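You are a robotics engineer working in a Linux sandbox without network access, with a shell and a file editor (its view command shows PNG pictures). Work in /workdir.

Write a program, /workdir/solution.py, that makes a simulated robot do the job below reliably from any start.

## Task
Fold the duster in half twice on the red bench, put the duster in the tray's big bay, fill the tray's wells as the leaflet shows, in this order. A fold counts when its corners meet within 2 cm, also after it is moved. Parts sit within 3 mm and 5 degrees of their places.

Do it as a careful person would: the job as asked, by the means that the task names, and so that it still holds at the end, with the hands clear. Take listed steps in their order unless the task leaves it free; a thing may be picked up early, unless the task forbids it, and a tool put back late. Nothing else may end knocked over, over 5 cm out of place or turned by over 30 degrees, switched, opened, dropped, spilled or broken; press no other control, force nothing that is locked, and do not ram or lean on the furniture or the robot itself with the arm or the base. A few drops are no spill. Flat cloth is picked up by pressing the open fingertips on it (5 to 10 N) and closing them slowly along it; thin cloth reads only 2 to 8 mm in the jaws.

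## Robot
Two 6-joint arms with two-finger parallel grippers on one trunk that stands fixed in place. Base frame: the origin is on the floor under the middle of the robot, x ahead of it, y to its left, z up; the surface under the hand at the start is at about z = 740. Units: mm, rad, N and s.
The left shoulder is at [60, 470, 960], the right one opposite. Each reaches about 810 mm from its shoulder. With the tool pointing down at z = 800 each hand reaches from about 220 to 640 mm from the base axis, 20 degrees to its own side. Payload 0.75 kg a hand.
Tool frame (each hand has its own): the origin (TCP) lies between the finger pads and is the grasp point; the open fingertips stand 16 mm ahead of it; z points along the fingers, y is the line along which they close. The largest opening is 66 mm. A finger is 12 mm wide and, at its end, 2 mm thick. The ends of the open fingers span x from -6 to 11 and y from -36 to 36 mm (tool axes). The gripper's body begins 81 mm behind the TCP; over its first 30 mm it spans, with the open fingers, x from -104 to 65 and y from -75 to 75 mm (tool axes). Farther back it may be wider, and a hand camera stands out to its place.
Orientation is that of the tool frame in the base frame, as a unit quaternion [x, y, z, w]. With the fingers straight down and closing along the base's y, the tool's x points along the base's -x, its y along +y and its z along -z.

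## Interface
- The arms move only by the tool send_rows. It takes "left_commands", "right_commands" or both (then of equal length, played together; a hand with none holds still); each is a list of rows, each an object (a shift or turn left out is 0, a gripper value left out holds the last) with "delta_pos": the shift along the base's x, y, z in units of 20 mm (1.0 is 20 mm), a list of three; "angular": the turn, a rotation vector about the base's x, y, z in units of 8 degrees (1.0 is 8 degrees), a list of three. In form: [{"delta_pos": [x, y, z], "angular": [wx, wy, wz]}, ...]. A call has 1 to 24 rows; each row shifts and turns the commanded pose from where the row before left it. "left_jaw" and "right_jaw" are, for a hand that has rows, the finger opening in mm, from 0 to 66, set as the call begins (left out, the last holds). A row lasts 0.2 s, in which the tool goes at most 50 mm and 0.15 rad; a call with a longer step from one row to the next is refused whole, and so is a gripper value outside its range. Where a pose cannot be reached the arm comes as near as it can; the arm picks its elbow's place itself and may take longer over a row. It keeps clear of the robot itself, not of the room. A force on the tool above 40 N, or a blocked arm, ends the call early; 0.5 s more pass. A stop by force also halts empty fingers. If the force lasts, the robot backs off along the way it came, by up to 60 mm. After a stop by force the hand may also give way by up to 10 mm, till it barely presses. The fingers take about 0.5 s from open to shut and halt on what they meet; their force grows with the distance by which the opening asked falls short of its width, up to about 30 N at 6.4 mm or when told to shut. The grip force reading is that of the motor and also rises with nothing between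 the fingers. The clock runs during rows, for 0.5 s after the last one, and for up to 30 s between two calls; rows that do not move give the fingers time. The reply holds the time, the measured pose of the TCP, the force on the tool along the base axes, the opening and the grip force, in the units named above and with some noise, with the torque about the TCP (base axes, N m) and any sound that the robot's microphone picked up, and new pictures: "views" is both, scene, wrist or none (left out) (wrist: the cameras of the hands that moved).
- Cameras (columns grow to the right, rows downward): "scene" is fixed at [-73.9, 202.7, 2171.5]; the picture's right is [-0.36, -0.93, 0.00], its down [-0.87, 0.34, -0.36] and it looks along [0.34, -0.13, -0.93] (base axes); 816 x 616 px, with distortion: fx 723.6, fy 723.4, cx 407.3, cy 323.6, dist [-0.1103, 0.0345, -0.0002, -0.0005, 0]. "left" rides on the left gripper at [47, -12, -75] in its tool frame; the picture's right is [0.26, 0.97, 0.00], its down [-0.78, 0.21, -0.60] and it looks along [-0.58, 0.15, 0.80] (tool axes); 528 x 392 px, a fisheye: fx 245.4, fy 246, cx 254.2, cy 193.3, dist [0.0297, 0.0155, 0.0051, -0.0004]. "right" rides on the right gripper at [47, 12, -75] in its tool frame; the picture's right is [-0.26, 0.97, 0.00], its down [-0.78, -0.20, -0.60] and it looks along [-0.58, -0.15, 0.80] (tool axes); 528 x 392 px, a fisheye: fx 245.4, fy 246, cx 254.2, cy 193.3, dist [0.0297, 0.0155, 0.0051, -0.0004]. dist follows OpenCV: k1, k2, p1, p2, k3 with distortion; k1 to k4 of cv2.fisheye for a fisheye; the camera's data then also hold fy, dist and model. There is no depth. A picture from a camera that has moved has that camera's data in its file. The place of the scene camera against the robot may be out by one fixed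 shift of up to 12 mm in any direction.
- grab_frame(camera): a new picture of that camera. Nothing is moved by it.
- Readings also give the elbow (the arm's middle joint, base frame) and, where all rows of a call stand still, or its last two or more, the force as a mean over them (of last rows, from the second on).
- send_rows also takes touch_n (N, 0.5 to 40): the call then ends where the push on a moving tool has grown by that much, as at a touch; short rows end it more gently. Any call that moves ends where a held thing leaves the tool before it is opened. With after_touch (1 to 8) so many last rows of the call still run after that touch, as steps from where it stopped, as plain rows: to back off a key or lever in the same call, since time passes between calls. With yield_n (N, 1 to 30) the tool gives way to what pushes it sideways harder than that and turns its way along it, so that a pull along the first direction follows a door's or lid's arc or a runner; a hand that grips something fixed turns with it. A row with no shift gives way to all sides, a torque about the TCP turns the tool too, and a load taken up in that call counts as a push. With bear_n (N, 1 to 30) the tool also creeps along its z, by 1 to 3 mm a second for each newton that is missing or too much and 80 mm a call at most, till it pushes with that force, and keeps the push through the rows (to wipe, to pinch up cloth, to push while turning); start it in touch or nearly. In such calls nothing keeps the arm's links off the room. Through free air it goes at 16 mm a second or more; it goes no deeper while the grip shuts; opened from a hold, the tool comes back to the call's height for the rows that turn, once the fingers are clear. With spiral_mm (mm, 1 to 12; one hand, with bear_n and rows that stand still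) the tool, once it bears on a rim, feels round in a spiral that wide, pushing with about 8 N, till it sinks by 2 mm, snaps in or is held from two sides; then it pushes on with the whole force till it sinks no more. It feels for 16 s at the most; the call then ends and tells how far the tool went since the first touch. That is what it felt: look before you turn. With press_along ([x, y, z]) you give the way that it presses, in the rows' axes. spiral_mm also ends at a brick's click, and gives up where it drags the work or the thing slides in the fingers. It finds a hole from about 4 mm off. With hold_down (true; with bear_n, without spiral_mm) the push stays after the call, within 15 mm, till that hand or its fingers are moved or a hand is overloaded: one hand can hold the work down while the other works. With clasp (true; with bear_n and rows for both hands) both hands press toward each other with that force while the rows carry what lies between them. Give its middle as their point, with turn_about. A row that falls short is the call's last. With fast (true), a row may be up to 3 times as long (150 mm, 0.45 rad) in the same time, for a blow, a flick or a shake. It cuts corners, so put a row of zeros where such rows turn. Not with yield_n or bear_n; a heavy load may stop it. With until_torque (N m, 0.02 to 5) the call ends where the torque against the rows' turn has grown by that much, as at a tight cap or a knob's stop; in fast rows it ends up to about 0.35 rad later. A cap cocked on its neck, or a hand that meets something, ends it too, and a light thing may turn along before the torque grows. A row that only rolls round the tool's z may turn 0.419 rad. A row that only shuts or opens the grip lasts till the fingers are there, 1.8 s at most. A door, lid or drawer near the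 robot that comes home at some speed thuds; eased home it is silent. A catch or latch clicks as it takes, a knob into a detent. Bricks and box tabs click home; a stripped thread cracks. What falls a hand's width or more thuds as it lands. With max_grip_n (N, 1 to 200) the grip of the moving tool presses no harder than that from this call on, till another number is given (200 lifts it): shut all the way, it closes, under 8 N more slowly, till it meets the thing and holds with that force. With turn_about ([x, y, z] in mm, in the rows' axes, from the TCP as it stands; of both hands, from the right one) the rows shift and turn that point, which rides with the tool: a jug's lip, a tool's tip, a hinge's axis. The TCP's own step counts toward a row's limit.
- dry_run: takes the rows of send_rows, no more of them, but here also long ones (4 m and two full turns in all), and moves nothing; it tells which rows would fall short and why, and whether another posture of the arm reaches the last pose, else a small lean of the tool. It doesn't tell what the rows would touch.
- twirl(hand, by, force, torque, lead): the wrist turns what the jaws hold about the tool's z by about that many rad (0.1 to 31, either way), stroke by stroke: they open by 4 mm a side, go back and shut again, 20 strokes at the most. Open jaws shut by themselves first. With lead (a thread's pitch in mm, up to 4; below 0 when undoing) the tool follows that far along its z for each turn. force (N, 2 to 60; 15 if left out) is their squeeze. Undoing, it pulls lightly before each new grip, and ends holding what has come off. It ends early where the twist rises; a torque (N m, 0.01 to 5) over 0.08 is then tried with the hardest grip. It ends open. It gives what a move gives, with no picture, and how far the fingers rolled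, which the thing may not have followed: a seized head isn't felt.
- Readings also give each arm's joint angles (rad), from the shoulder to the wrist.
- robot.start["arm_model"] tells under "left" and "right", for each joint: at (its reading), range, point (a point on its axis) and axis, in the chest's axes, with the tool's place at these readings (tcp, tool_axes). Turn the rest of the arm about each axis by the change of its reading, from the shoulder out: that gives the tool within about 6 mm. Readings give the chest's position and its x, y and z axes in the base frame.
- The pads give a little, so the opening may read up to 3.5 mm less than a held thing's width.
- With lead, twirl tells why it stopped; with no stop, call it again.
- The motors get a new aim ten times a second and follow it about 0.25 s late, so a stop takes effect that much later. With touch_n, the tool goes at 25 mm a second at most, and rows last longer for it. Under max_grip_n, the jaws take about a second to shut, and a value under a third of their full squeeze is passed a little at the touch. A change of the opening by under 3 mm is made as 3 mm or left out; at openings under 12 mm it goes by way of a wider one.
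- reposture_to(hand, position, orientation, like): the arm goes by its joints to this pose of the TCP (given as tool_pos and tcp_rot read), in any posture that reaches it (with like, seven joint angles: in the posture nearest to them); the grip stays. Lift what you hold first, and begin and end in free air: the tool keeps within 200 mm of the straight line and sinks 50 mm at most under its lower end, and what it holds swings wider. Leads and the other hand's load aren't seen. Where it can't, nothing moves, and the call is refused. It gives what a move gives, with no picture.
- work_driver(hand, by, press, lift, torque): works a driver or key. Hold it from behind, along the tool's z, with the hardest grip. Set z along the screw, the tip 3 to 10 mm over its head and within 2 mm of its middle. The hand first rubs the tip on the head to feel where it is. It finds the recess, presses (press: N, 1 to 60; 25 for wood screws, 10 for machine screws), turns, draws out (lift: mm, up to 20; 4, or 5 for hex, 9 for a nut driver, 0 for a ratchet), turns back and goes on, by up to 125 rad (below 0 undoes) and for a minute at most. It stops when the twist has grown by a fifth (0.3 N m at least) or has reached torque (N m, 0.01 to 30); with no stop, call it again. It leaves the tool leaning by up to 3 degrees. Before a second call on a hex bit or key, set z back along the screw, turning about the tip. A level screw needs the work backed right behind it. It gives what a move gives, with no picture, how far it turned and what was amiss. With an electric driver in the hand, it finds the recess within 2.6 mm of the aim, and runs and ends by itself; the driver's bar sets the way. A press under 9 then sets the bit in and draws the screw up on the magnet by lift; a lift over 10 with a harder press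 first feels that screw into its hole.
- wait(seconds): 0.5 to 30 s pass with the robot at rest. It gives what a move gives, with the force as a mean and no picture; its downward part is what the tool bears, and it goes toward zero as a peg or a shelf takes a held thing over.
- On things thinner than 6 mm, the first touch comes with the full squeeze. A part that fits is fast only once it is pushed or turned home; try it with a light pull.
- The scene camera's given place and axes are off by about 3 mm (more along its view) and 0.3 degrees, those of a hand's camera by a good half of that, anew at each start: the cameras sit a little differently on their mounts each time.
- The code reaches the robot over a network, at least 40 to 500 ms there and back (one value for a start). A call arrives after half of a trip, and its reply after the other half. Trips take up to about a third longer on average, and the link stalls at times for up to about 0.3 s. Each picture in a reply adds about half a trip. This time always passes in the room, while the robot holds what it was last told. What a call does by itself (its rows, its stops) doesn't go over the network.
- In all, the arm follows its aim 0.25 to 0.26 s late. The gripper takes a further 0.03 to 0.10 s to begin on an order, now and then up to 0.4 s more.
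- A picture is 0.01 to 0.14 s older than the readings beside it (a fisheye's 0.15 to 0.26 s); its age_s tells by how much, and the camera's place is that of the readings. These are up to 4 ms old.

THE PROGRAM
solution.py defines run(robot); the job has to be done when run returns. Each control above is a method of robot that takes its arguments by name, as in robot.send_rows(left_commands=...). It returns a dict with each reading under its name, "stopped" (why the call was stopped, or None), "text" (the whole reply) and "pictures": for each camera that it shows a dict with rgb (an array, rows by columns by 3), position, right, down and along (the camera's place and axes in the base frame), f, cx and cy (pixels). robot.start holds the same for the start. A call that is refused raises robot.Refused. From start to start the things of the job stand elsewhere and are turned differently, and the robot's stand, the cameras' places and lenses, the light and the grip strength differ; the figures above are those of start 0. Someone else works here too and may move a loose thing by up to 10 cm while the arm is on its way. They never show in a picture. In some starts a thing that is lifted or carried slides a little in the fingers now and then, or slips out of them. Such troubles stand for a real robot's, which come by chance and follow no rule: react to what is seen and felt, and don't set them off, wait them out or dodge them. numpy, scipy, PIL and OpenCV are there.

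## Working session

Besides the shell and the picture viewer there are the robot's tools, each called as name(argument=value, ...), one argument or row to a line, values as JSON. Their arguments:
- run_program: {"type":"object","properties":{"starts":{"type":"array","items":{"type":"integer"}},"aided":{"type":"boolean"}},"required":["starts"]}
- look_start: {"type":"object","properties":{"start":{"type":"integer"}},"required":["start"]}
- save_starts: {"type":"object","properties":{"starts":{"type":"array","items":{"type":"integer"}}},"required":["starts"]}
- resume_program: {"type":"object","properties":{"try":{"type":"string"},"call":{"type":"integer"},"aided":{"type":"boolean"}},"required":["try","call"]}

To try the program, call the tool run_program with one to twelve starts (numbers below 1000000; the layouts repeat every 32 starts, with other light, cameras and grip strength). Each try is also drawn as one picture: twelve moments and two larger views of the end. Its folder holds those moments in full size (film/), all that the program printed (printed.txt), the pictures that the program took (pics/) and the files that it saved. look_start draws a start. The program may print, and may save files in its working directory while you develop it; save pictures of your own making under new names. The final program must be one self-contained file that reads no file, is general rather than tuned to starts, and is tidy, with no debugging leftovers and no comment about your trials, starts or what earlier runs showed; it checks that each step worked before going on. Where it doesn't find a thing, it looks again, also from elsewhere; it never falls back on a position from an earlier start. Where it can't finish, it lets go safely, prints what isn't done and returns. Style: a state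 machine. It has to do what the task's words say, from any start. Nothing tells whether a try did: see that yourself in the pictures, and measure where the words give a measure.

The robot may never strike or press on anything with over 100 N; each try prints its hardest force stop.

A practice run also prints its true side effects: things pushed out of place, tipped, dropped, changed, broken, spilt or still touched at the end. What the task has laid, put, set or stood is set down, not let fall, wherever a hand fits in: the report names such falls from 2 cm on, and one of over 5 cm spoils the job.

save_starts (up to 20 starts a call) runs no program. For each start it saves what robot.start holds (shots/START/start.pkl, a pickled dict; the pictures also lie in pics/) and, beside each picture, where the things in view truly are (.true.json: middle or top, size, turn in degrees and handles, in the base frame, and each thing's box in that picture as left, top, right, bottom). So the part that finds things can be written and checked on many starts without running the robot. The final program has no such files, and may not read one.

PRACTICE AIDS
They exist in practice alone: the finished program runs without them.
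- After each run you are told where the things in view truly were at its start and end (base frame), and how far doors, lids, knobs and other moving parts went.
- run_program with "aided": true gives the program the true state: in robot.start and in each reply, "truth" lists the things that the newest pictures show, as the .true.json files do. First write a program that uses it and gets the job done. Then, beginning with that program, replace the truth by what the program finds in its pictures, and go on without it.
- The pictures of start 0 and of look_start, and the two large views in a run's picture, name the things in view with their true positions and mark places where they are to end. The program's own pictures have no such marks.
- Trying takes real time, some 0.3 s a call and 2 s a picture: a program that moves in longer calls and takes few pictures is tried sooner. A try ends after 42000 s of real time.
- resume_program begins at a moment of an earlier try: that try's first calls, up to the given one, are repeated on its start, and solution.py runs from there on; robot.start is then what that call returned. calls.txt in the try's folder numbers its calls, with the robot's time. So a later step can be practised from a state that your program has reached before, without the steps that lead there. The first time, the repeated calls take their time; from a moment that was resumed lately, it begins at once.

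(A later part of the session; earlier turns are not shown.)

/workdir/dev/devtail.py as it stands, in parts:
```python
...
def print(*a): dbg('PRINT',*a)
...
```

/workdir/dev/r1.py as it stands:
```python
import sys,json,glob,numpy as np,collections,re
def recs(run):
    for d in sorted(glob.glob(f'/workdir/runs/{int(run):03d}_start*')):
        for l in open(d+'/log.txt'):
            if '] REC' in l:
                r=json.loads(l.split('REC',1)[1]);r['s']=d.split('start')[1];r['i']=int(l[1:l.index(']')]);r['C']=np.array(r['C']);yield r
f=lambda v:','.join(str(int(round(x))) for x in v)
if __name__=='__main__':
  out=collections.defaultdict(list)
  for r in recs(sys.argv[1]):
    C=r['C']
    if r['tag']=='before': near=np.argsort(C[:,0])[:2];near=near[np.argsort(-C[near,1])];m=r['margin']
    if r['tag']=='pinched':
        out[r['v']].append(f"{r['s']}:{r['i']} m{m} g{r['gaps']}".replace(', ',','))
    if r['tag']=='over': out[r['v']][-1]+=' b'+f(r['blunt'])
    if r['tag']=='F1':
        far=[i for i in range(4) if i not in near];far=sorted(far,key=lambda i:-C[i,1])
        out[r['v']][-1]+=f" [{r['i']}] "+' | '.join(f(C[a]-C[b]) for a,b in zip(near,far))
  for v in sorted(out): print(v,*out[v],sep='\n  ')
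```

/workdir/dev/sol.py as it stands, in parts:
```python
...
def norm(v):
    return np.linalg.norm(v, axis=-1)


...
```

run_program(
  starts=[214,215,216,217,218,219,220,221,222,223,224,225],
  aided=true,
)

```text
start 214: the program ran to its end; ended at 1206 s after 612 calls; force stops 0; side effects: none; picture: runs/062_start214/film.png
truly, at the start (base frame, mm): duster middle [506.0, 67.0, 755.0], its own corners [[482.0, 208.0, 742.0], [515.0, 98.0, 741.0], [614.0, -60.0, 741.0], [429.0, 93.0, 741.0]], 28% lying open; red bench top [590.0, 50.0, 740.0], turned -90.0 degrees; tray's big bay top [531.0, -255.0, 748.0], turned -90.0 degrees; oil bottle middle [442.0, 487.0, 785.0], turned 83.0 degrees; beeswax tin middle [616.0, 336.0, 758.0], turned 38.0 degrees; soap bottle middle [311.0, 432.0, 785.0], turned 178.0 degrees; black filler stick middle [522.0, 355.0, 768.0], turned 7.0 degrees; red filler stick middle [478.0, 411.0, 768.0], turned -10.0 degrees; cream filler stick middle [396.0, 343.0, 768.0], turned 170.0 degrees; cork rubber middle [633.0, 427.0, 765.0], turned 68.0 degrees; wooden kit tray middle [468.0, -255.0, 756.0], turned -90.0 degrees
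truly, at the end (base frame, mm): duster middle [381.0, 19.0, 743.0], its own corners [[306.0, 100.0, 746.0], [310.0, 98.0, 742.0], [310.0, 94.0, 741.0], [308.0, 89.0, 757.0]], 26% lying open; red bench top [590.0, 50.0, 740.0], turned -90.0 degrees; tray's big bay top [531.0, -255.0, 748.0], turned -90.0 degrees; oil bottle middle [442.0, 487.0, 785.0], turned 83.0 degrees; beeswax tin middle [616.0, 336.0, 758.0], turned 38.0 degrees; soap bottle middle [311.0, 432.0, 785.0], turned 178.0 degrees; black filler stick middle [522.0, 355.0, 768.0], turned 7.0 degrees; red filler stick middle [478.0, 411.0, 768.0], turned -10.0 degrees; cream filler stick middle [396.0, 343.0, 768.0], turned 170.0 degrees; cork rubber middle [633.0, 427.0, 765.0], turned 68.0 degrees; wooden kit tray middle [468.0, -255.0, 756.0], turned -90.0 degrees

start 215: the program ran to its end; ended at 1382 s after 586 calls; force stops 0; side effects: none; picture: runs/062_start215/film.png
truly, at the start (base frame, mm): duster middle [586.0, 29.0, 756.0], its own corners [[571.0, 133.0, 741.0], [582.0, 24.0, 740.0], [630.0, -106.0, 768.0], [572.0, 85.0, 772.0]], 20% lying open; red bench top [640.0, 0.0, 740.0], turned -90.0 degrees; tray's big bay top [581.0, -305.0, 748.0], turned -90.0 degrees; oil bottle middle [738.0, 367.0, 785.0], turned 39.0 degrees; beeswax tin middle [543.0, 181.0, 758.0], turned 79.0 degrees; soap bottle middle [437.0, 346.0, 785.0], turned 47.0 degrees; black filler stick middle [637.0, 511.0, 768.0], turned -52.0 degrees; red filler stick middle [370.0, 215.0, 768.0], turned -142.0 degrees; cream filler stick middle [438.0, 462.0, 768.0], turned -127.0 degrees; cork rubber middle [643.0, 275.0, 765.0], turned -116.0 degrees; wooden kit tray middle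 [518.0, -305.0, 756.0], turned -90.0 degrees
truly, at the end (base frame, mm): duster middle [387.0, 84.0, 742.0], its own corners [[326.0, -79.0, 749.0], [298.0, 223.0, 756.0], [289.0, 228.0, 742.0], [325.0, -77.0, 741.0]], 50% lying open; red bench top [640.0, 0.0, 740.0], turned -90.0 degrees; tray's big bay top [581.0, -305.0, 748.0], turned -90.0 degrees; oil bottle middle [738.0, 367.0, 785.0], turned 39.0 degrees; beeswax tin middle [543.0, 345.0, 758.0], turned 74.0 degrees; soap bottle middle [437.0, 346.0, 785.0], turned 47.0 degrees; black filler stick middle [637.0, 511.0, 768.0], turned -52.0 degrees; red filler stick middle [361.0, 483.0, 768.0], turned -88.0 degrees; cream filler stick middle [438.0, 462.0, 768.0], turned -127.0 degrees; cork rubber middle [663.0, 425.0, 765.0], turned -114.0 degrees; wooden kit tray middle [518.0, -305.0, 756.0], turned -90.0 degrees

start 216: the program ran to its end; ended at 1214 s after 648 calls; force stops 0; side effects: none; picture: runs/062_start216/film.png
truly, at the start (base frame, mm): duster middle [451.0, 9.0, 758.0], its own corners [[377.0, 108.0, 741.0], [442.0, 40.0, 741.0], [514.0, -133.0, 741.0], [383.0, 34.0, 747.0]], 27% lying open; red bench top [590.0, 0.0, 740.0], turned -90.0 degrees; tray's big bay top [531.0, -305.0, 748.0], turned -90.0 degrees; oil bottle middle [587.0, 505.0, 785.0], turned 15.0 degrees; beeswax tin middle [322.0, 267.0, 758.0], turned 168.0 degrees; soap bottle middle [384.0, 448.0, 785.0], turned -89.0 degrees; black filler stick middle [712.0, 379.0, 768.0], turned 149.0 degrees; red filler stick middle [492.0, 252.0, 768.0], turned 163.0 degrees; cream filler stick middle [612.0, 178.0, 768.0], turned 69.0 degrees; cork rubber middle [630.0, 272.0, 765.0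], turned 65.0 degrees; wooden kit tray middle [468.0, -305.0, 756.0], turned -90.0 degrees
truly, at the end (base frame, mm): duster middle [359.0, 59.0, 744.0], its own corners [[293.0, 134.0, 757.0], [304.0, 136.0, 757.0], [284.0, 135.0, 742.0], [294.0, 145.0, 750.0]], 26% lying open; red bench top [590.0, 0.0, 740.0], turned -90.0 degrees; tray's big bay top [531.0, -305.0, 748.0], turned -90.0 degrees; oil bottle middle [587.0, 505.0, 785.0], turned 15.0 degrees; beeswax tin middle [319.0, 335.0, 758.0], turned 139.0 degrees; soap bottle middle [384.0, 448.0, 785.0], turned -89.0 degrees; black filler stick middle [712.0, 379.0, 768.0], turned 149.0 degrees; red filler stick middle [498.0, 454.0, 768.0], turned 177.0 degrees; cream filler stick middle [579.0, 411.0, 768.0], turned 82.0 degrees; cork rubber middle [659.0, 455.0, 765.0], turned 9.0 degrees; wooden kit tray middle [468.0, -305.0, 756.0], turned -90.0 degrees

start 217: the program ran to its end; ended at 1390 s after 689 calls; force stops 0; side effects: none; picture: runs/062_start217/film.png
truly, at the start (base frame, mm): duster middle [524.0, -48.0, 755.0], its own corners [[461.0, 49.0, 741.0], [498.0, -47.0, 741.0], [620.0, -174.0, 741.0], [464.0, -51.0, 741.0]], 30% lying open; red bench top [590.0, -50.0, 740.0], turned -90.0 degrees; tray's big bay top [531.0, -355.0, 748.0], turned -90.0 degrees; oil bottle middle [612.0, 221.0, 785.0], turned 102.0 degrees; beeswax tin middle [609.0, 147.0, 758.0], turned 151.0 degrees; soap bottle middle [309.0, 381.0, 785.0], turned -26.0 degrees; black filler stick middle [465.0, 318.0, 768.0], turned 86.0 degrees; red filler stick middle [301.0, 273.0, 768.0], turned 154.0 degrees; cream filler stick middle [383.0, 248.0, 768.0], turned -86.0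 degrees; cork rubber middle [550.0, 378.0, 765.0], turned 25.0 degrees; wooden kit tray middle [468.0, -355.0, 756.0], turned -90.0 degrees
truly, at the end (base frame, mm): duster middle [360.0, 41.0, 744.0], its own corners [[261.0, 69.0, 748.0], [262.0, 74.0, 742.0], [277.0, 90.0, 742.0], [261.0, 88.0, 742.0]], 25% lying open; red bench top [590.0, -50.0, 740.0], turned -90.0 degrees; tray's big bay top [531.0, -355.0, 748.0], turned -90.0 degrees; oil bottle middle [614.0, 321.0, 785.0], turned 107.0 degrees; beeswax tin middle [637.0, 403.0, 758.0], turned 74.0 degrees; soap bottle middle [309.0, 381.0, 785.0], turned -26.0 degrees; black filler stick middle [465.0, 318.0, 768.0], turned 86.0 degrees; red filler stick middle [312.0, 479.0, 768.0], turned -177.0 degrees; cream filler stick middle [393.0, 459.0, 768.0], turned -89.0 degrees; cork rubber middle [550.0, 378.0, 765.0], turned 25.0 degrees; wooden kit tray middle [468.0, -355.0, 756.0], turned -90.0 degrees

start 218: the program ran to its end; ended at 1427 s after 763 calls; force stops 0; side effects: none; picture: runs/062_start218/film.png
truly, at the start (base frame, mm): duster middle [457.0, 16.0, 755.0], its own corners [[454.0, 121.0, 741.0], [462.0, 9.0, 741.0], [518.0, -122.0, 744.0], [423.0, 57.0, 741.0]], 24% lying open; red bench top [590.0, 0.0, 740.0], turned -90.0 degrees; tray's big bay top [531.0, -305.0, 748.0], turned -90.0 degrees; oil bottle middle [310.0, 277.0, 785.0], turned -172.0 degrees; beeswax tin middle [637.0, 425.0, 758.0], turned -25.0 degrees; soap bottle middle [734.0, 329.0, 785.0], turned 58.0 degrees; black filler stick middle [449.0, 508.0, 768.0], turned 47.0 degrees; red filler stick middle [385.0, 264.0, 768.0], turned -122.0 degrees; cream filler stick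 middle [552.0, 263.0, 768.0], turned -63.0 degrees; cork rubber middle [392.0, 422.0, 765.0], turned -34.0 degrees; wooden kit tray middle [468.0, -305.0, 756.0], turned -90.0 degrees
truly, at the end (base frame, mm): duster middle [363.0, 79.0, 744.0], its own corners [[285.0, 150.0, 743.0], [282.0, 152.0, 745.0], [283.0, 154.0, 754.0], [298.0, 149.0, 759.0]], 25% lying open; red bench top [590.0, 0.0, 740.0], turned -90.0 degrees; tray's big bay top [531.0, -305.0, 748.0], turned -90.0 degrees; oil bottle middle [313.0, 343.0, 785.0], turned -159.0 degrees; beeswax tin middle [637.0, 425.0, 758.0], turned -25.0 degrees; soap bottle middle [734.0, 329.0, 785.0], turned 58.0 degrees; black filler stick middle [449.0, 508.0, 768.0], turned 47.0 degrees; red filler stick middle [354.0, 522.0, 768.0], turned -82.0 degrees; cream filler stick middle [558.0, 464.0, 768.0], turned -2.0 degrees; cork rubber middle [392.0, 422.0, 765.0], turned -34.0 degrees; wooden kit tray middle [468.0, -305.0, 756.0], turned -90.0 degrees

start 219: the program ran to its end; ended at 1469 s after 765 calls; force stops 0; side effects: none; picture: runs/062_start219/film.png
truly, at the start (base frame, mm): duster middle [450.0, -40.0, 755.0], its own corners [[356.0, 73.0, 775.0], [451.0, -32.0, 740.0], [603.0, -102.0, 741.0], [399.0, -21.0, 756.0]], 25% lying open; red bench top [590.0, -100.0, 740.0], turned -90.0 degrees; tray's big bay top [531.0, -405.0, 748.0], turned -90.0 degrees; oil bottle middle [364.0, 323.0, 785.0], turned -81.0 degrees; beeswax tin middle [374.0, 41.0, 758.0], turned 26.0 degrees; soap bottle middle [534.0, 156.0, 785.0], turned 173.0 degrees; black filler stick middle [461.0, 370.0, 768.0], turned -38.0 degrees; red filler stick middle [526.0, 255.0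, 768.0], turned -63.0 degrees; cream filler stick middle [584.0, 162.0, 768.0], turned -159.0 degrees; cork rubber middle [564.0, 342.0, 765.0], turned -63.0 degrees; wooden kit tray middle [468.0, -405.0, 756.0], turned -90.0 degrees
truly, at the end (base frame, mm): duster middle [334.0, 61.0, 743.0], its own corners [[273.0, 149.0, 743.0], [275.0, 141.0, 761.0], [272.0, 149.0, 755.0], [271.0, 145.0, 742.0]], 26% lying open; red bench top [590.0, -100.0, 740.0], turned -90.0 degrees; tray's big bay top [531.0, -405.0, 748.0], turned -90.0 degrees; oil bottle middle [293.0, 380.0, 785.0], turned -74.0 degrees; beeswax tin middle [393.0, 400.0, 758.0], turned 24.0 degrees; soap bottle middle [655.0, 339.0, 785.0], turned -169.0 degrees; black filler stick middle [461.0, 370.0, 768.0], turned -38.0 degrees; red filler stick middle [537.0, 458.0, 768.0], turned -2.0 degrees; cream filler stick middle [615.0, 459.0, 768.0], turned -41.0 degrees; cork rubber middle [564.0, 342.0, 765.0], turned -63.0 degrees; wooden kit tray middle [468.0, -405.0, 756.0], turned -90.0 degrees

start 220: the program ran to its end; ended at 1662 s after 709 calls; force stops 0; side effects: none; picture: runs/062_start220/film.png
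truly, at the start (base frame, mm): duster middle [436.0, 12.0, 755.0], its own corners [[400.0, 124.0, 741.0], [429.0, 31.0, 740.0], [490.0, -133.0, 741.0], [380.0, 40.0, 741.0]], 28% lying open; red bench top [590.0, 0.0, 740.0], turned -90.0 degrees; tray's big bay top [531.0, -305.0, 748.0], turned -90.0 degrees; oil bottle middle [762.0, 392.0, 785.0], turned -27.0 degrees; beeswax tin middle [503.0, 380.0, 758.0], turned -121.0 degrees; soap bottle middle [630.0, 336.0, 785.0], turned 57.0 degrees; black filler stick middle [281.0, 151.0, 768.0], turned 2.0 degrees; red filler stick middle [286.0, 332.0, 768.0], turned -118.0 degrees; cream filler stick middle [365.0, 340.0, 768.0], turned -96.0 degrees; cork rubber middle [457.0, 258.0, 765.0], turned -172.0 degrees; wooden kit tray middle [468.0, -305.0, 756.0], turned -90.0 degrees
truly, at the end (base frame, mm): duster middle [411.0, 20.0, 745.0], its own corners [[317.0, 61.0, 748.0], [331.0, 82.0, 750.0], [317.0, 66.0, 742.0], [333.0, 96.0, 746.0]], 26% lying open; red bench top [590.0, 0.0, 740.0], turned -90.0 degrees; tray's big bay top [531.0, -305.0, 748.0], turned -90.0 degrees; oil bottle middle [762.0, 392.0, 785.0], turned -27.0 degrees; beeswax tin middle [503.0, 380.0, 758.0], turned -121.0 degrees; soap bottle middle [630.0, 336.0, 785.0], turned 57.0 degrees; black filler stick middle [312.0, 461.0, 768.0], turned 87.0 degrees; red filler stick middle [286.0, 332.0, 768.0], turned -118.0 degrees; cream filler stick middle [365.0, 340.0, 768.0], turned -96.0 degrees; cork rubber middle [451.0, 462.0, 765.0], turned 180.0 degrees; wooden kit tray middle [468.0, -305.0, 756.0], turned -90.0 degrees

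start 221: the program ran to its end; ended at 1726 s after 817 calls; force stops 0; side effects: none; picture: runs/062_start221/film.png
truly, at the start (base frame, mm): duster middle [443.0, -89.0, 755.0], its own corners [[359.0, -1.0, 741.0], [446.0, -57.0, 741.0], [582.0, -114.0, 741.0], [406.0, -152.0, 740.0]], 25% lying open; red bench top [590.0, -100.0, 740.0], turned -90.0 degrees; tray's big bay top [531.0, -405.0, 748.0], turned -90.0 degrees; oil bottle middle [529.0, 251.0, 785.0], turned 134.0 degrees; beeswax tin middle [537.0, 121.0, 758.0], turned -114.0 degrees; soap bottle middle [303.0, 152.0, 785.0], turned -2.0 degrees; black filler stick middle [604.0, 238.0, 768.0], turned -4.0 degrees; red filler stick middle [337.0, 334.0, 768.0], turned 167.0 degrees; cream filler stick middle [371.0, 273.0, 768.0], turned -25.0 degrees; cork rubber middle [420.0, 364.0, 765.0], turned 35.0 degrees; wooden kit tray middle [468.0, -405.0, 756.0], turned -90.0 degrees
truly, at the end (base frame, mm): duster middle [379.0, 37.0, 743.0], its own corners [[298.0, 95.0, 748.0], [303.0, 112.0, 751.0], [297.0, 112.0, 742.0], [308.0, 114.0, 743.0]], 26% lying open; red bench top [590.0, -100.0, 740.0], turned -90.0 degrees; tray's big bay top [531.0, -405.0, 748.0], turned -90.0 degrees; oil bottle middle [538.0, 339.0, 785.0], turned 149.0 degrees; beeswax tin middle [616.0, 381.0, 758.0], turned -164.0 degrees; black filler stick middle [619.0, 460.0, 768.0], turned 0.0 degrees; red filler stick middle [337.0, 334.0, 768.0], turned 167.0 degrees; cork rubber middle [420.0, 364.0, 765.0], turned 35.0 degrees; wooden kit tray middle [468.0, -405.0, 756.0], turned -90.0 degrees

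start 222: the program ran to its end; ended at 1453 s after 679 calls; force stops 0; side effects: none; picture: runs/062_start222/film.png
truly, at the start (base frame, mm): duster middle [519.0, 5.0, 755.0], its own corners [[464.0, 106.0, 741.0], [529.0, 43.0, 741.0], [633.0, -99.0, 741.0], [447.0, -16.0, 741.0]], 26% lying open; red bench top [590.0, 0.0, 740.0], turned -90.0 degrees; tray's big bay top [531.0, -305.0, 748.0], turned -90.0 degrees; oil bottle middle [405.0, 254.0, 785.0], turned -33.0 degrees; beeswax tin middle [343.0, 433.0, 758.0], turned 163.0 degrees; soap bottle middle [415.0, 369.0, 785.0], turned -11.0 degrees; black filler stick middle [430.0, 462.0, 768.0], turned -116.0 degrees; red filler stick middle [405.0, 181.0, 768.0], turned -7.0 degrees; cream filler stick middle [631.0, 141.0, 768.0], turned 159.0 degrees; cork rubber middle [334.0, 177.0, 765.0], turned -50.0 degrees; wooden kit tray middle [468.0, -305.0, 756.0], turned -90.0 degrees
truly, at the end (base frame, mm): duster middle [357.0, 47.0, 743.0], its own corners [[284.0, 126.0, 751.0], [276.0, 114.0, 742.0], [277.0, 115.0, 741.0], [281.0, 117.0, 760.0]], 26% lying open; red bench top [590.0, 0.0, 740.0], turned -90.0 degrees; tray's big bay top [531.0, -305.0, 748.0], turned -90.0 degrees; oil bottle middle [334.0, 338.0, 785.0], turned -29.0 degrees; beeswax tin middle [343.0, 433.0, 758.0], turned 163.0 degrees; soap bottle middle [415.0, 369.0, 785.0], turned -11.0 degrees; black filler stick middle [430.0, 462.0, 768.0], turned -116.0 degrees; red filler stick middle [373.0, 518.0, 768.0], turned 97.0 degrees; cream filler stick middle [639.0, 459.0, 768.0], turned 179.0 degrees; cork rubber middle [294.0, 559.0, 765.0], turned 2.0 degrees; wooden kit tray middle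 [468.0, -305.0, 756.0], turned -90.0 degrees

start 223: the program ran to its end; ended at 1437 s after 639 calls; force stops 0; side effects: none; picture: runs/062_start223/film.png
truly, at the start (base frame, mm): duster middle [525.0, 76.0, 756.0], its own corners [[525.0, 192.0, 741.0], [533.0, 78.0, 740.0], [546.0, -69.0, 741.0], [521.0, 135.0, 769.0]], 23% lying open; red bench top [590.0, 0.0, 740.0], turned -90.0 degrees; tray's big bay top [531.0, -305.0, 748.0], turned -90.0 degrees; oil bottle middle [384.0, 300.0, 785.0], turned -99.0 degrees; beeswax tin middle [427.0, 388.0, 758.0], turned 97.0 degrees; soap bottle middle [688.0, 347.0, 785.0], turned 161.0 degrees; black filler stick middle [495.0, 274.0, 768.0], turned 59.0 degrees; red filler stick middle [649.0, 450.0, 768.0], turned -146.0 degrees; cream filler stick middle [321.0, 144.0, 768.0], turned -42.0 degrees; cork rubber middle [500.0, 356.0, 765.0], turned -11.0 degrees; wooden kit tray middle [468.0, -305.0, 756.0], turned -90.0 degrees
truly, at the end (base frame, mm): duster middle [391.0, 72.0, 745.0], its own corners [[309.0, 136.0, 741.0], [310.0, 145.0, 741.0], [307.0, 139.0, 756.0], [326.0, 150.0, 751.0]], 26% lying open; red bench top [590.0, 0.0, 740.0], turned -90.0 degrees; tray's big bay top [531.0, -305.0, 748.0], turned -90.0 degrees; oil bottle middle [337.0, 340.0, 785.0], turned -95.0 degrees; beeswax tin middle [427.0, 388.0, 758.0], turned 97.0 degrees; soap bottle middle [688.0, 347.0, 785.0], turned 161.0 degrees; black filler stick middle [500.0, 458.0, 768.0], turned 87.0 degrees; red filler stick middle [649.0, 450.0, 768.0], turned -146.0 degrees; cream filler stick middle [319.0, 460.0, 768.0], turned -2.0 degrees; cork rubber middle [500.0, 356.0, 765.0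], turned -11.0 degrees; wooden kit tray middle [468.0, -305.0, 756.0], turned -90.0 degrees

start 224: the program ran to its end; ended at 1607 s after 796 calls; force stops 0; side effects: none; picture: runs/062_start224/film.png
truly, at the start (base frame, mm): duster middle [460.0, 19.0, 753.0], its own corners [[466.0, 135.0, 741.0], [474.0, 25.0, 741.0], [545.0, -109.0, 741.0], [373.0, 38.0, 741.0]], 30% lying open; red bench top [590.0, 0.0, 740.0], turned -90.0 degrees; tray's big bay top [531.0, -305.0, 748.0], turned -90.0 degrees; oil bottle middle [653.0, 193.0, 785.0], turned -113.0 degrees; beeswax tin middle [526.0, 196.0, 758.0], turned -110.0 degrees; soap bottle middle [447.0, 315.0, 785.0], turned -22.0 degrees; black filler stick middle [384.0, 401.0, 768.0], turned -100.0 degrees; red filler stick middle [318.0, 324.0, 768.0], turned 31.0 degrees; cream filler stick middle [546.0, 432.0, 768.0], turned 94.0 degrees; cork rubber middle [712.0, 349.0, 765.0], turned 48.0 degrees; wooden kit tray middle [468.0, -305.0, 756.0], turned -90.0 degrees
truly, at the end (base frame, mm): duster middle [371.0, 2.0, 745.0], its own corners [[312.0, 82.0, 755.0], [317.0, 83.0, 743.0], [307.0, 81.0, 745.0], [320.0, 103.0, 748.0]], 27% lying open; red bench top [590.0, 0.0, 740.0], turned -90.0 degrees; tray's big bay top [531.0, -305.0, 748.0], turned -90.0 degrees; oil bottle middle [639.0, 395.0, 785.0], turned -101.0 degrees; beeswax tin middle [539.0, 337.0, 758.0], turned 164.0 degrees; soap bottle middle [447.0, 315.0, 785.0], turned -22.0 degrees; black filler stick middle [384.0, 401.0, 768.0], turned -100.0 degrees; red filler stick middle [318.0, 324.0, 768.0], turned 31.0 degrees; cream filler stick middle [546.0, 432.0, 768.0], turned 94.0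 degrees; cork rubber middle [712.0, 349.0, 765.0], turned 48.0 degrees; wooden kit tray middle [468.0, -305.0, 756.0], turned -90.0 degrees

start 225: the program ran to its end; ended at 1454 s after 721 calls; force stops 0; side effects: none; picture: runs/062_start225/film.png
truly, at the start (base frame, mm): duster middle [446.0, 20.0, 756.0], its own corners [[381.0, 109.0, 741.0], [427.0, 23.0, 740.0], [536.0, -110.0, 741.0], [404.0, 47.0, 755.0]], 25% lying open; red bench top [590.0, 0.0, 740.0], turned -90.0 degrees; tray's big bay top [531.0, -305.0, 748.0], turned -90.0 degrees; oil bottle middle [349.0, 535.0, 785.0], turned -66.0 degrees; beeswax tin middle [296.0, 303.0, 758.0], turned 84.0 degrees; soap bottle middle [503.0, 525.0, 785.0], turned -138.0 degrees; black filler stick middle [569.0, 447.0, 768.0], turned 129.0 degrees; red filler stick middle [766.0, 416.0, 768.0], turned 10.0 degrees; cream filler stick middle [461.0, 318.0, 768.0], turned -81.0 degrees; cork rubber middle [309.0, 435.0, 765.0], turned -19.0 degrees; wooden kit tray middle [468.0, -305.0, 756.0], turned -90.0 degrees
truly, at the end (base frame, mm): duster middle [373.0, 75.0, 744.0], its own corners [[298.0, 154.0, 755.0], [305.0, 153.0, 742.0], [306.0, 157.0, 747.0], [308.0, 157.0, 751.0]], 25% lying open; red bench top [590.0, 0.0, 740.0], turned -90.0 degrees; tray's big bay top [531.0, -305.0, 748.0], turned -90.0 degrees; oil bottle middle [349.0, 535.0, 785.0], turned -66.0 degrees; beeswax tin middle [301.0, 337.0, 758.0], turned 96.0 degrees; soap bottle middle [503.0, 525.0, 785.0], turned -138.0 degrees; black filler stick middle [569.0, 447.0, 768.0], turned 129.0 degrees; red filler stick middle [766.0, 416.0, 768.0], turned 10.0 degrees; cream filler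 stick middle [463.0, 455.0, 768.0], turned -91.0 degrees; cork rubber middle [309.0, 435.0, 765.0], turned -19.0 degrees; wooden kit tray middle [468.0, -305.0, 756.0], turned -90.0 degrees
```

```bash
cd /workdir; rm -rf runs/062_*/pics; cd dev; cat > r34.py <<'P'
from r1 import *
from numpy.linalg import norm
out=collections.defaultdict(list)
for n in sys.argv[1:]:
  for r in recs(n):
    C=r['C'];t=r['tag'];id=f"{r['s']}:{r['i']}"
    if t=='roll': roll=r['v']
    if t=='E0': e0=r
    if t=='E1':
        near=np.argsort(C[:,0])[:2];near=near[np.argsort(-C[near,1])]
        for k in(0,1):
            if e0['b'][k]>=3.5: out['E'].append(f"{r['s']}:{e0['i']} {'LR'[k]} r{roll} b {e0['b'][k]:.0f}->{r['b'][k]:.0f} z {e0['C'][near[k],2]-741:.0f}->{C[near[k],2]-741:.0f} d {f((C-e0['C'])[near[k],:2])}")
    if t=='before':
        near=np.argsort(C[:,0])[:2];near=near[np.argsort(-C[near,1])]
        far=sorted([i for i in range(4) if i not in near],key=lambda i:-C[i,1]);o=[far[0],near[0],near[1],far[1]]
    if t in('S0','S1'):
        S=C[o];s=f"L {f(S[1]-S[0])}={norm(S[1]-S[0]):.0f} R {f(S[2]-S[3])}={norm(S[2]-S[3]):.0f} m {f(r['miss'])}"
        if t=='S0': out['S'].append(id+' '+s);S0=S
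        else: out['S'][-1]+=f' r{roll}-> '+s+' mv '+f((S-S0)[[0,3],:2].ravel())
    if t in 'XY':
        X=C[o];s=f"z{f(X[:,2]-741)} sp{norm(X[:,None]-X,axis=-1).max():.0f} m{r['miss']:.0f}"
        if t=='X': out['X'].append(id+' '+s)
        else: out['X'][-1]+=f" |{'ND'[r['k']]}{roll} "+s
for k,v in out.items(): print(k,*v,sep='\n ')
P
python3 r34.py 62; grep -h PRINT ../runs/062_*/log.txt | sed 's/^[^ ]* //' | cut -c1-80| sort | uniq -c | sort -rn
```

```text
S
 214:129 L 10,-2,11=15 R 1,0,3=3 m 24,1 r0.8-> L 5,-1,3=6 R -2,1,1=2 m 4,3 mv -9,-8,-19,-12
 214:429 L 6,2,7=9 R -1,15,13=20 m 12,9 r0.8-> L 0,2,3=4 R -6,9,7=13 m 3,6 mv -14,-11,-32,-12
 214:512 L 0,3,4=5 R -2,1,-1=2 m 4,4 r0.8-> L -1,3,0=3 R -4,4,-2=6 m 1,5 mv -17,1,-8,-4
 215:354 L -8,1,-9=12 R -2,5,-1=5 m 2,5 r2.0-> L -12,-7,-7=16 R -2,-4,1=5 m 3,2 mv 0,6,-1,-1
 215:558 L 12,-9,21=26 R 4,4,13=14 m 18,10 r2.0-> L 9,-5,14=17 R 1,-2,8=8 m 17,3 mv 2,0,2,1
 216:263 L 11,-12,22=27 R -10,7,-7=14 m 22,10 r2.0-> L 6,0,10=12 R -14,8,-7=18 m 6,9 mv -2,0,0,-1
 216:552 L 14,-11,15=23 R -6,9,0=11 m 32,8 r0.8-> L 8,5,13=16 R -18,12,0=22 m 6,10 mv -16,-9,-17,-13
 217:232 L -4,-3,2=5 R 1,8,1=8 m 5,12 r2.0-> L -5,0,0=5 R -3,7,0=8 m 2,6 mv 1,-1,-1,0
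 217:412 L 6,-8,7=12 R 5,0,2=5 m 15,3 r0.8-> L 0,-2,5=5 R -3,0,0=3 m 2,6 mv -20,1,-9,2
 217:594 L 2,-2,5=6 R 4,-1,13=14 m 14,4 r0.8-> L 14,-3,4=15 R 2,0,12=12 m 9,2 mv -16,-13,-23,-15
 218:217 L 4,5,2=7 R -7,12,0=14 m 4,12 r0.8-> L 0,6,0=6 R -12,9,0=15 m 1,8 mv -28,2,-8,5
 218:400 L 1,-3,1=3 R -10,3,3=11 m 7,4 r0.8-> L -2,6,0=6 R -16,9,3=19 m 1,10 mv -32,-5,-26,-3
 218:486 L 3,-5,3=7 R 0,6,1=6 m 7,6 r0.8-> L -1,2,0=2 R -5,5,0=7 m 2,3 mv -3,-10,-22,-13
 218:671 L 2,5,2=6 R -2,-2,0=3 m 21,1 r2.0-> L -3,3,2=5 R -9,-2,0=9 m 2,1 mv 4,3,2,-1
 219:310 L 7,8,0=11 R -14,1,1=14 m 6,6 r0.8-> L 1,9,-1=9 R -20,8,0=22 m 3,9 mv -30,3,5,-3
 219:491 L 4,2,7=8 R 8,5,8=12 m 5,19 r0.8-> L -2,-1,1=2 R -4,4,2=6 m 2,12 mv -10,-7,-32,-12
 219:670 L 7,-3,3=8 R 2,3,1=4 m 18,14 r0.8-> L -2,-6,-2=7 R -1,-1,0=1 m 7,2 mv -9,-9,-36,-10
 220:189 L 11,2,1=11 R -3,4,-3=6 m 13,5 r0.8-> L 8,10,4=13 R -13,8,-3=16 m 9,7 mv -20,-5,-14,-8
 220:385 L 5,2,1=5 R -2,5,5=7 m 9,14 r0.8-> L -2,-3,-1=4 R -4,4,3=6 m 4,5 mv -15,3,-15,-5
 220:615 L 19,7,15=25 R -19,18,1=26 m 22,22 r2.0-> L 22,16,10=29 R -23,18,-1=29 m 17,16 mv 2,-1,1,2
 221:233 L 3,-3,4=6 R -9,10,7=15 m 5,15 r0.8-> L -4,3,0=5 R -16,9,3=19 m 3,10 mv -18,-11,-31,-12
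 221:719 L -7,0,-2=7 R 11,11,20=25 m 3,33 r0.8-> L -13,-3,-2=13 R -1,-1,5=5 m 2,2 mv -23,-1,-26,-7
 222:204 L -3,-1,3=4 R 2,5,0=5 m 4,5 r2.0-> L -4,2,1=5 R -2,3,0=4 m 4,3 mv 1,-4,-1,2
 222:402 L 4,0,4=6 R 0,9,1=9 m 15,11 r0.8-> L -4,-2,1=5 R -4,3,0=5 m 5,8 mv 4,-24,-38,-21
 222:584 L 8,-6,3=10 R 9,1,18=20 m 20,11 r2.0-> L -1,-4,0=4 R 7,-1,9=11 m 4,4 mv 1,-2,-1,-3
 223:452 L -6,0,1=6 R -2,-1,9=9 m 6,2 r0.8-> L -15,-5,-1=16 R -7,-1,9=11 m 8,3 mv -2,-17,-35,-18
 223:540 L 5,3,0=6 R -13,11,-8=19 m 5,16 r0.8-> L -1,5,2=5 R -21,16,-5=27 m 2,14 mv -24,-14,-30,-16
 224:200 L 6,1,0=6 R -14,0,0=14 m 8,4 r0.8-> L 3,2,-1=4 R -16,2,0=16 m 3,3 mv -3,4,-6,-7
 224:458 L -2,-1,1=2 R -1,2,4=5 m 5,3 r0.8-> L -5,-2,0=5 R -5,3,3=7 m 4,3 mv 1,-15,-25,-15
 224:593 L 6,3,12=14 R -6,11,5=13 m 4,9 r2.0-> L 6,4,8=11 R -5,8,3=10 m 4,6 mv 1,0,-2,-1
 224:702 L -7,0,-1=7 R 6,2,1=6 m 5,4 r0.8-> L -9,-4,-2=10 R -2,-2,0=3 m 5,3 mv 2,-12,-28,-14
 225:173 L 10,2,4=11 R -15,11,-1=19 m 13,12 r2.0-> L 6,5,2=8 R -14,9,-5=17 m 3,9 mv -1,0,-1,0
 225:486 L 2,-4,15=16 R -14,5,1=15 m 7,6 r2.0-> L 2,3,9=10 R -15,4,3=16 m 2,4 mv -2,0,1,-1
 225:625 L -4,-8,12=15 R 0,10,0=10 m 15,8 r2.0-> L -4,-1,9=10 R 0,9,4=10 m 2,3 mv 1,-2,-2,0
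X
 214:198 z0,1,4,10 sp11 m9 |N2.0 z0,1,3,10 sp12 m9 |D2.0 z0,1,4,8 sp10 m8
 214:585 z0,1,5,16 sp18 m15 |N2.0 z0,1,6,16 sp18 m12 |D2.0 z0,1,5,16 sp18 m12
 215:421 z3,0,14,5 sp21 m12 |D0.8 z2,0,12,5 sp23 m8 |N2.0 z2,0,13,7 sp25 m9
 216:336 z0,4,12,5 sp14 m12 |N0.8 z0,3,10,6 sp12 m11 |D0.8 z0,3,9,6 sp10 m2
 216:620 z1,9,16,17 sp26 m22 |D0.8 z2,8,16,16 sp22 m99 |N0.8 z1,9,16,16 sp25 m99
 217:300 z0,1,6,8 sp13 m13 |N2.0 z0,1,6,8 sp14 m6 |D2.0 z0,1,7,9 sp15 m8
 217:480 z0,2,8,12 sp13 m8 |D2.0 z0,2,7,12 sp14 m10 |N0.8 z0,2,8,12 sp14 m8
 217:663 z0,1,1,6 sp25 m17 |N2.0 z0,2,1,6 sp27 m99 |D0.8 z1,1,1,7 sp27 m99
 218:290 z0,0,10,11 sp25 m19 |D0.8 z0,1,10,12 sp25 m-6 |N2.0 z0,1,10,11 sp23 m-5
 218:557 z0,1,11,13 sp16 m10 |N2.0 z0,1,10,12 sp14 m7 |D0.8 z0,1,10,12 sp13 m-6
 218:737 z3,5,14,19 sp25 m23 |N0.8 z3,5,14,18 sp23 m18 |D0.8 z2,4,13,18 sp21 m99
 219:557 z0,4,3,11 sp16 m17 |D2.0 z0,3,4,12 sp18 m18 |N0.8 z0,4,3,9 sp14 m14
 219:737 z2,1,14,18 sp19 m18 |D0.8 z2,1,14,19 sp19 m-5 |N0.8 z2,1,14,20 sp20 m-6
 220:271 z0,3,7,10 sp27 m14 |D0.8 z0,3,7,10 sp28 m-6 |N2.0 z0,3,8,10 sp27 m-6
 220:455 z3,3,5,17 sp15 m9 |D2.0 z4,4,7,20 sp17 m11 |N0.8 z3,3,6,19 sp18 m13
 220:682 z2,5,6,12 sp37 m32 |N2.0 z2,5,5,10 sp37 m23 |D0.8 z1,5,7,9 sp39 m22
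 221:303 z0,0,1,10 sp16 m19 |N2.0 z0,0,1,8 sp11 m13 |D0.8 z0,0,1,8 sp10 m-6
 221:789 z3,1,11,8 sp23 m25 |D2.0 z3,2,11,8 sp22 m17 |N0.8 z2,1,10,7 sp22 m16
 222:269 z0,1,8,17 sp24 m19 |N2.0 z0,1,7,17 sp24 m17 |D2.0 z0,1,8,17 sp22 m16
 222:471 z0,4,14,21 sp36 m27 |N0.8 z0,4,14,19 sp33 m25 |D2.0 z0,3,14,20 sp30 m22
 222:651 z1,2,11,17 sp18 m14 |N2.0 z1,1,11,17 sp17 m14 |D0.8 z0,1,10,19 sp20 m99
 223:611 z0,0,14,10 sp25 m22 |D0.8 z0,0,14,10 sp25 m99 |N2.0 z0,0,15,10 sp24 m99
 224:270 z1,0,6,16 sp22 m7 |N2.0 z1,0,4,15 sp21 m14 |D2.0 z1,0,5,15 sp21 m5
 224:769 z2,2,7,13 sp24 m33 |N0.8 z2,2,7,12 sp25 m27 |D2.0 z2,4,7,14 sp26 m28
 225:249 z0,2,2,3 sp21 m18 |N2.0 z0,1,2,3 sp21 m13 |D0.8 z0,1,2,2 sp23 m-6
 225:692 z0,5,8,9 sp10 m4 |N0.8 z0,4,7,8 sp9 m5 |D0.8 z1,6,10,14 sp15 m-6
E
 214:369 R r2.0 b 8->7 z 12->10 d -5,-4
 214:383 R r2.0 b 7->6 z 10->10 d 1,0
 216:201 L r2.0 b 20->4 z 18->11 d -7,8
 216:215 L r0.8 b 4->3 z 11->10 d -1,2
 216:482 R r0.8 b 4->2 z 0->0 d 0,-1
 221:599 R r0.8 b 5->7 z 0->17 d -39,-41
 221:612 R r0.8 b 7->8 z 17->5 d -8,-3
 221:670 L r0.8 b 4->1 z 9->5 d -1,3
 221:670 R r0.8 b 7->0 z 6->2 d -5,-5
 224:533 L r2.0 b 7->6 z 11->10 d -2,0
 224:547 L r2.0 b 6->5 z 10->10 d 2,-1
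 225:437 L r0.8 b 4->2 z 9->9 d -13,18
     12 PRINT Not done: the duster is not folded and in the big bay; the beeswax tin is 
      6 PRINT shake_out: the left hand can't get hold of the duster's corner
      5 PRINT fold_again: the hands can't get at the duster's edges
      4 PRINT shake_out: the duster trails no corner
      3 PRINT shake_out: the right hand can't get hold of the duster's corner
      3 PRINT fold_again: the left hand does not hold both plies fast
      1 PRINT shake_out: the left hand does not hold the duster
      1 PRINT shake_out: the duster is not where it was
      1 PRINT fold_once: the duster's trailing hem did not lie flat
```

```bash
cd /workdir/dev; cat > r35.py <<'P'
from r1 import *
from numpy.linalg import norm
A=[]
for n in sys.argv[1:]:
  for r in recs(n):
    C=r['C'];t=r['tag'];id=f"{r['s']}:{r['i']}"
    if t=='before':
        near=np.argsort(C[:,0])[:2];near=near[np.argsort(-C[near,1])]
        far=sorted([i for i in range(4) if i not in near],key=lambda i:-C[i,1]);o=[far[0],near[0],near[1],far[1]]
    if t=='strip': S=C[o];s=f"{id} x{S[3,0]:.0f} L {f(S[1]-S[0])} R {f(S[2]-S[3])}"
    if t in('down2','F2','W0','X') :
        X=C[o];s+=f" |{t} "+' '.join(f(X[k]-X[0]) for k in ((1,2,3) if t=='X' else (2,3)))
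        if t=='X': print(s,'=%.0f'%norm(X[:,None]-X,axis=-1).max(),'box',f(r['box']),'m%.0f'%r['miss'])
P
python3 r35.py 62; grep -h -B12 "PRINT fold_again" ../runs/062_*/log.txt | grep -E "near corner|PRINT|squeeze" | cut -c1-120 | head -50
```

```text
214:145 x301 L 5,-1,3 R -2,1,1 |down2 8,-35,24 14,-39,16 |F2 2,1,5 4,-20,24 |W0 6,4,4 9,-13,23 |X 4,0,1 4,5,4 3,-4,10 =11 box 162,164 m9
214:530 x310 L -1,3,0 R -4,4,-2 |down2 -7,-36,24 12,-37,6 |F2 -2,3,13 7,-14,17 |W0 -2,3,13 5,-13,18 |X 0,3,1 -4,5,5 0,-7,16 =18 box 164,164 m15
215:370 x324 L -12,-7,-7 R -2,-4,1 |down2 -5,-41,7 -5,-43,9 |F2 -8,-15,11 -15,-16,6 |W0 -7,-18,10 -15,-16,5 |X -15,-3,-3 -10,-2,11 -17,-12,2 =21 box 164,165 m12
216:281 x336 L 6,0,10 R -14,8,-7 |down2 -1,-28,29 19,-28,22 |F2 2,-3,15 22,-8,15 |W0 2,-2,15 21,-2,13 |X 4,2,4 0,-1,12 11,3,5 =14 box 164,169 m12
216:568 x326 L 8,5,13 R -18,12,0 |down2 7,-35,19 22,-29,4 |F2 9,-12,16 19,-26,14 |W0 7,-11,15 21,-13,16 |X 9,11,8 9,0,15 20,2,16 =26 box 162,168 m22
217:248 x321 L -5,0,0 R -3,7,0 |down2 -5,-38,23 -5,-49,6 |F2 -5,-8,9 -9,-7,13 |W0 -5,-7,9 -8,-5,13 |X -2,4,1 -6,-4,6 -10,-2,8 =13 box 163,167 m13
217:430 x325 L 0,-2,5 R -3,0,0 |down2 10,-32,11 16,-33,8 |F2 2,-1,13 6,-6,18 |W0 3,0,14 6,-5,18 |X 0,-1,2 1,3,8 -1,-5,12 =13 box 160,161 m8
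217:610 x281 L 14,-3,4 R 2,0,12 |down2 8,-29,30 24,-38,17 |F2 3,-7,2 17,-16,14 |W0 4,-7,3 15,-14,14 |X 17,4,1 3,-14,1 3,-16,6 =25 box 159,162 m17
218:234 x306 L 0,6,0 R -12,9,0 |down2 26,-19,34 36,-19,10 |F2 15,14,13 24,13,17 |W0 15,16,10 20,23,12 |X 0,7,0 14,14,10 16,15,11 =25 box 160,172 m19
218:502 x292 L -1,2,0 R -5,5,0 |down2 7,-32,9 11,-32,6 |F2 4,-10,18 9,-18,19 |W0 4,-2,15 8,-6,18 |X 1,4,1 6,5,11 8,4,13 =16 box 161,163 m10
218:687 x317 L -3,3,2 R -9,-2,0 |down2 5,-37,9 19,-30,0 |F2 -1,-14,17 19,-20,16 |W0 -2,-3,12 21,-11,19 |X -3,3,2 0,4,11 16,-4,16 =25 box 161,162 m23
219:507 x279 L -2,-1,1 R -4,4,2 |down2 4,-41,28 9,-40,11 |F2 -1,-14,18 -1,-26,12 |W0 -2,-12,15 -2,-25,12 |X 0,2,4 -6,-10,3 -4,-11,11 =16 box 163,165 m17
219:687 x275 L -2,-6,-2 R -1,-1,0 |down2 1,-33,9 11,-46,4 |F2 -3,-17,16 11,-35,20 |W0 -1,-10,17 14,-28,21 |X -2,-5,-1 -1,0,12 3,-10,16 =19 box 161,163 m18
220:205 x298 L 8,10,4 R -13,8,-3 |down2 13,-18,30 40,-24,21 |F2 20,8,15 30,-5,5 |W0 22,15,10 24,10,9 |X 6,11,3 20,16,7 13,11,10 =27 box 162,169 m14
220:400 x305 L -2,-3,-1 R -4,4,3 |down2 15,-32,30 12,-34,3 |F2 7,4,5 9,-14,16 |W0 8,4,5 9,-15,17 |X 0,-2,0 6,4,2 5,1,14 =15 box 160,163 m9
220:631 x320 L 22,16,10 R -23,18,-1 |down2 9,-24,16 36,-28,3 |F2 5,-13,8 37,0,11 |W0 4,-11,8 34,2,11 |X 15,30,3 0,-4,4 29,10,10 =37 box 164,171 m32
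221:249 x295 L -4,3,0 R -16,9,3 |down2 6,-14,29 21,-27,14 |F2 -4,-2,1 14,-17,11 |W0 -5,-2,1 10,-13,13 |X -2,3,0 -4,4,1 5,-6,10 =16 box 159,162 m19
221:735 x294 L -13,-3,-2 R -1,-1,5 |down2 0,-40,25 3,-40,9 |F2 0,-10,13 -4,-32,6 |W0 0,-10,12 -5,-29,5 |X -11,-3,-2 -4,-3,8 -5,-22,5 =23 box 163,166 m25
222:220 x307 L -4,2,1 R -2,3,0 |down2 3,-43,16 19,-50,13 |F2 -1,-24,17 13,-38,20 |W0 0,-21,19 13,-36,21 |X -3,2,1 -4,-8,8 1,-16,17 =24 box 163,163 m19
222:419 x273 L -4,-2,1 R -4,3,0 |down2 24,-39,6 25,-29,8 |F2 21,-18,20 23,-22,16 |W0 22,-5,19 21,-18,16 |X 1,4,4 25,3,14 28,-9,21 =36 box 162,172 m27
222:600 x319 L -1,-4,0 R 7,-1,9 |down2 11,-37,21 11,-44,6 |F2 8,1,14 6,-8,18 |W0 8,2,14 7,-6,20 |X 0,-2,1 8,9,10 6,4,16 =18 box 160,162 m14
223:557 x292 L -1,5,2 R -21,16,-5 |down2 9,-37,4 20,-27,11 |F2 6,-20,21 18,-20,12 |W0 2,-15,20 20,9,9 |X 3,9,0 0,5,14 20,12,10 =25 box 161,164 m22
224:215 x318 L 3,2,-1 R -16,2,0 |down2 14,-31,20 28,-25,9 |F2 6,-1,14 27,-10,16 |W0 4,5,5 22,4,18 |X 2,4,-1 4,8,5 15,5,15 =22 box 159,164 m7
224:717 x278 L -9,-4,-2 R -2,-2,0 |down2 13,-37,4 9,-45,1 |F2 19,2,17 4,-40,13 |W0 16,6,16 6,-18,21 |X -9,-1,0 2,20,5 -2,-2,11 =24 box 164,180 m33
225:191 x330 L 6,5,2 R -14,9,-5 |down2 17,-24,41 36,-24,27 |F2 8,18,5 26,21,3 |W0 9,18,3 22,25,1 |X 3,6,2 6,19,2 10,18,3 =21 box 162,168 m18
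225:641 x317 L -4,-1,9 R 0,9,4 |down2 6,-36,13 10,-35,3 |F2 3,-12,16 2,-21,21 |W0 5,-1,14 3,-8,17 |X 1,4,5 4,5,8 -3,1,9 =10 box 160,162 m4
[444]    near corner [321.5 229.9 742. ] [-11.2 -15.4   0. ] 0.22
[445]    near corner [287.8 -78.7 742. ] [-35.   -8.7   0. ] 7.03
[445] PRINT fold_again: the hands can't get at the duster's edges
[574]    near corner [295.4 223.2 742. ] [-9.9 45.6  0. ] 1.57
[575]    near corner [328.6 -80.3 742. ] [ 1.2 -1.5  0. ] 1.07
[575] PRINT fold_again: the hands can't get at the duster's edges
[416]    near corner [266.1 235.6 742. ] [-31.2  -9.3   0. ] 1.55
[417]    near corner [283.9 -69.  742. ] [-39.7   6.2   0. ] 7.64
[417] PRINT fold_again: the hands can't get at the duster's edges
[325]    near corner [274.2 248.8 742. ] [-31.6  -3.2   0. ] 3.76
[326]    near corner [311.9 -56.2 742. ] [-8.1  8.2  0. ] 1.35
[326] PRINT fold_again: the hands can't get at the duster's edges
[467]    near corner [303.9 200.6 742. ] [-13.6 -28.2   0. ] 5.19
[468]    near corner [ 259.3 -101.6  742. ] [-34.5 -19.6   0. ] 3.65
[468] PRINT fold_again: the hands can't get at the duster's edges
[486]    squeeze [8.6, 3.1]
[488]    squeeze [8.6, 3.1]
[490]    squeeze [8.8, 3.1]
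[492]    squeeze [8.8, 3.1]
[494]    squeeze [8.8, 3.1]
[496]    squeeze [8.6, 3.1]
[498]    squeeze [8.8, 3.1]
[500]    squeeze [8.8, 3.1]
[503] PRINT fold_again: the left hand does not hold both plies fast
[622]    squeeze [9.4, 3.8]
[624]    squeeze [9.4, 3.8]
[626]    squeeze [9.7, 3.8]
[628]    squeeze [9.5, 3.8]
[630]    squeeze [9.5, 3.8]
[632]    squeeze [9.5, 3.8]
[634]    squeeze [9.5, 3.8]
[636]    squeeze [9.4, 3.8]
[639] PRINT fold_again: the left hand does not hold both plies fast
[514]    squeeze [9.3, 3.3]
[516]    squeeze [9.3, 3.3]
[518]    squeeze [9.3, 3.3]
[520]    squeeze [9.3, 3.3]
[522]    squeeze [9.0, 3.3]
[524]    squeeze [9.0, 3.3]
[526]    squeeze [9.0, 3.3]
[528]    squeeze [9.0, 3.3]
[531] PRINT fold_again: the left hand does not hold both plies fast
```

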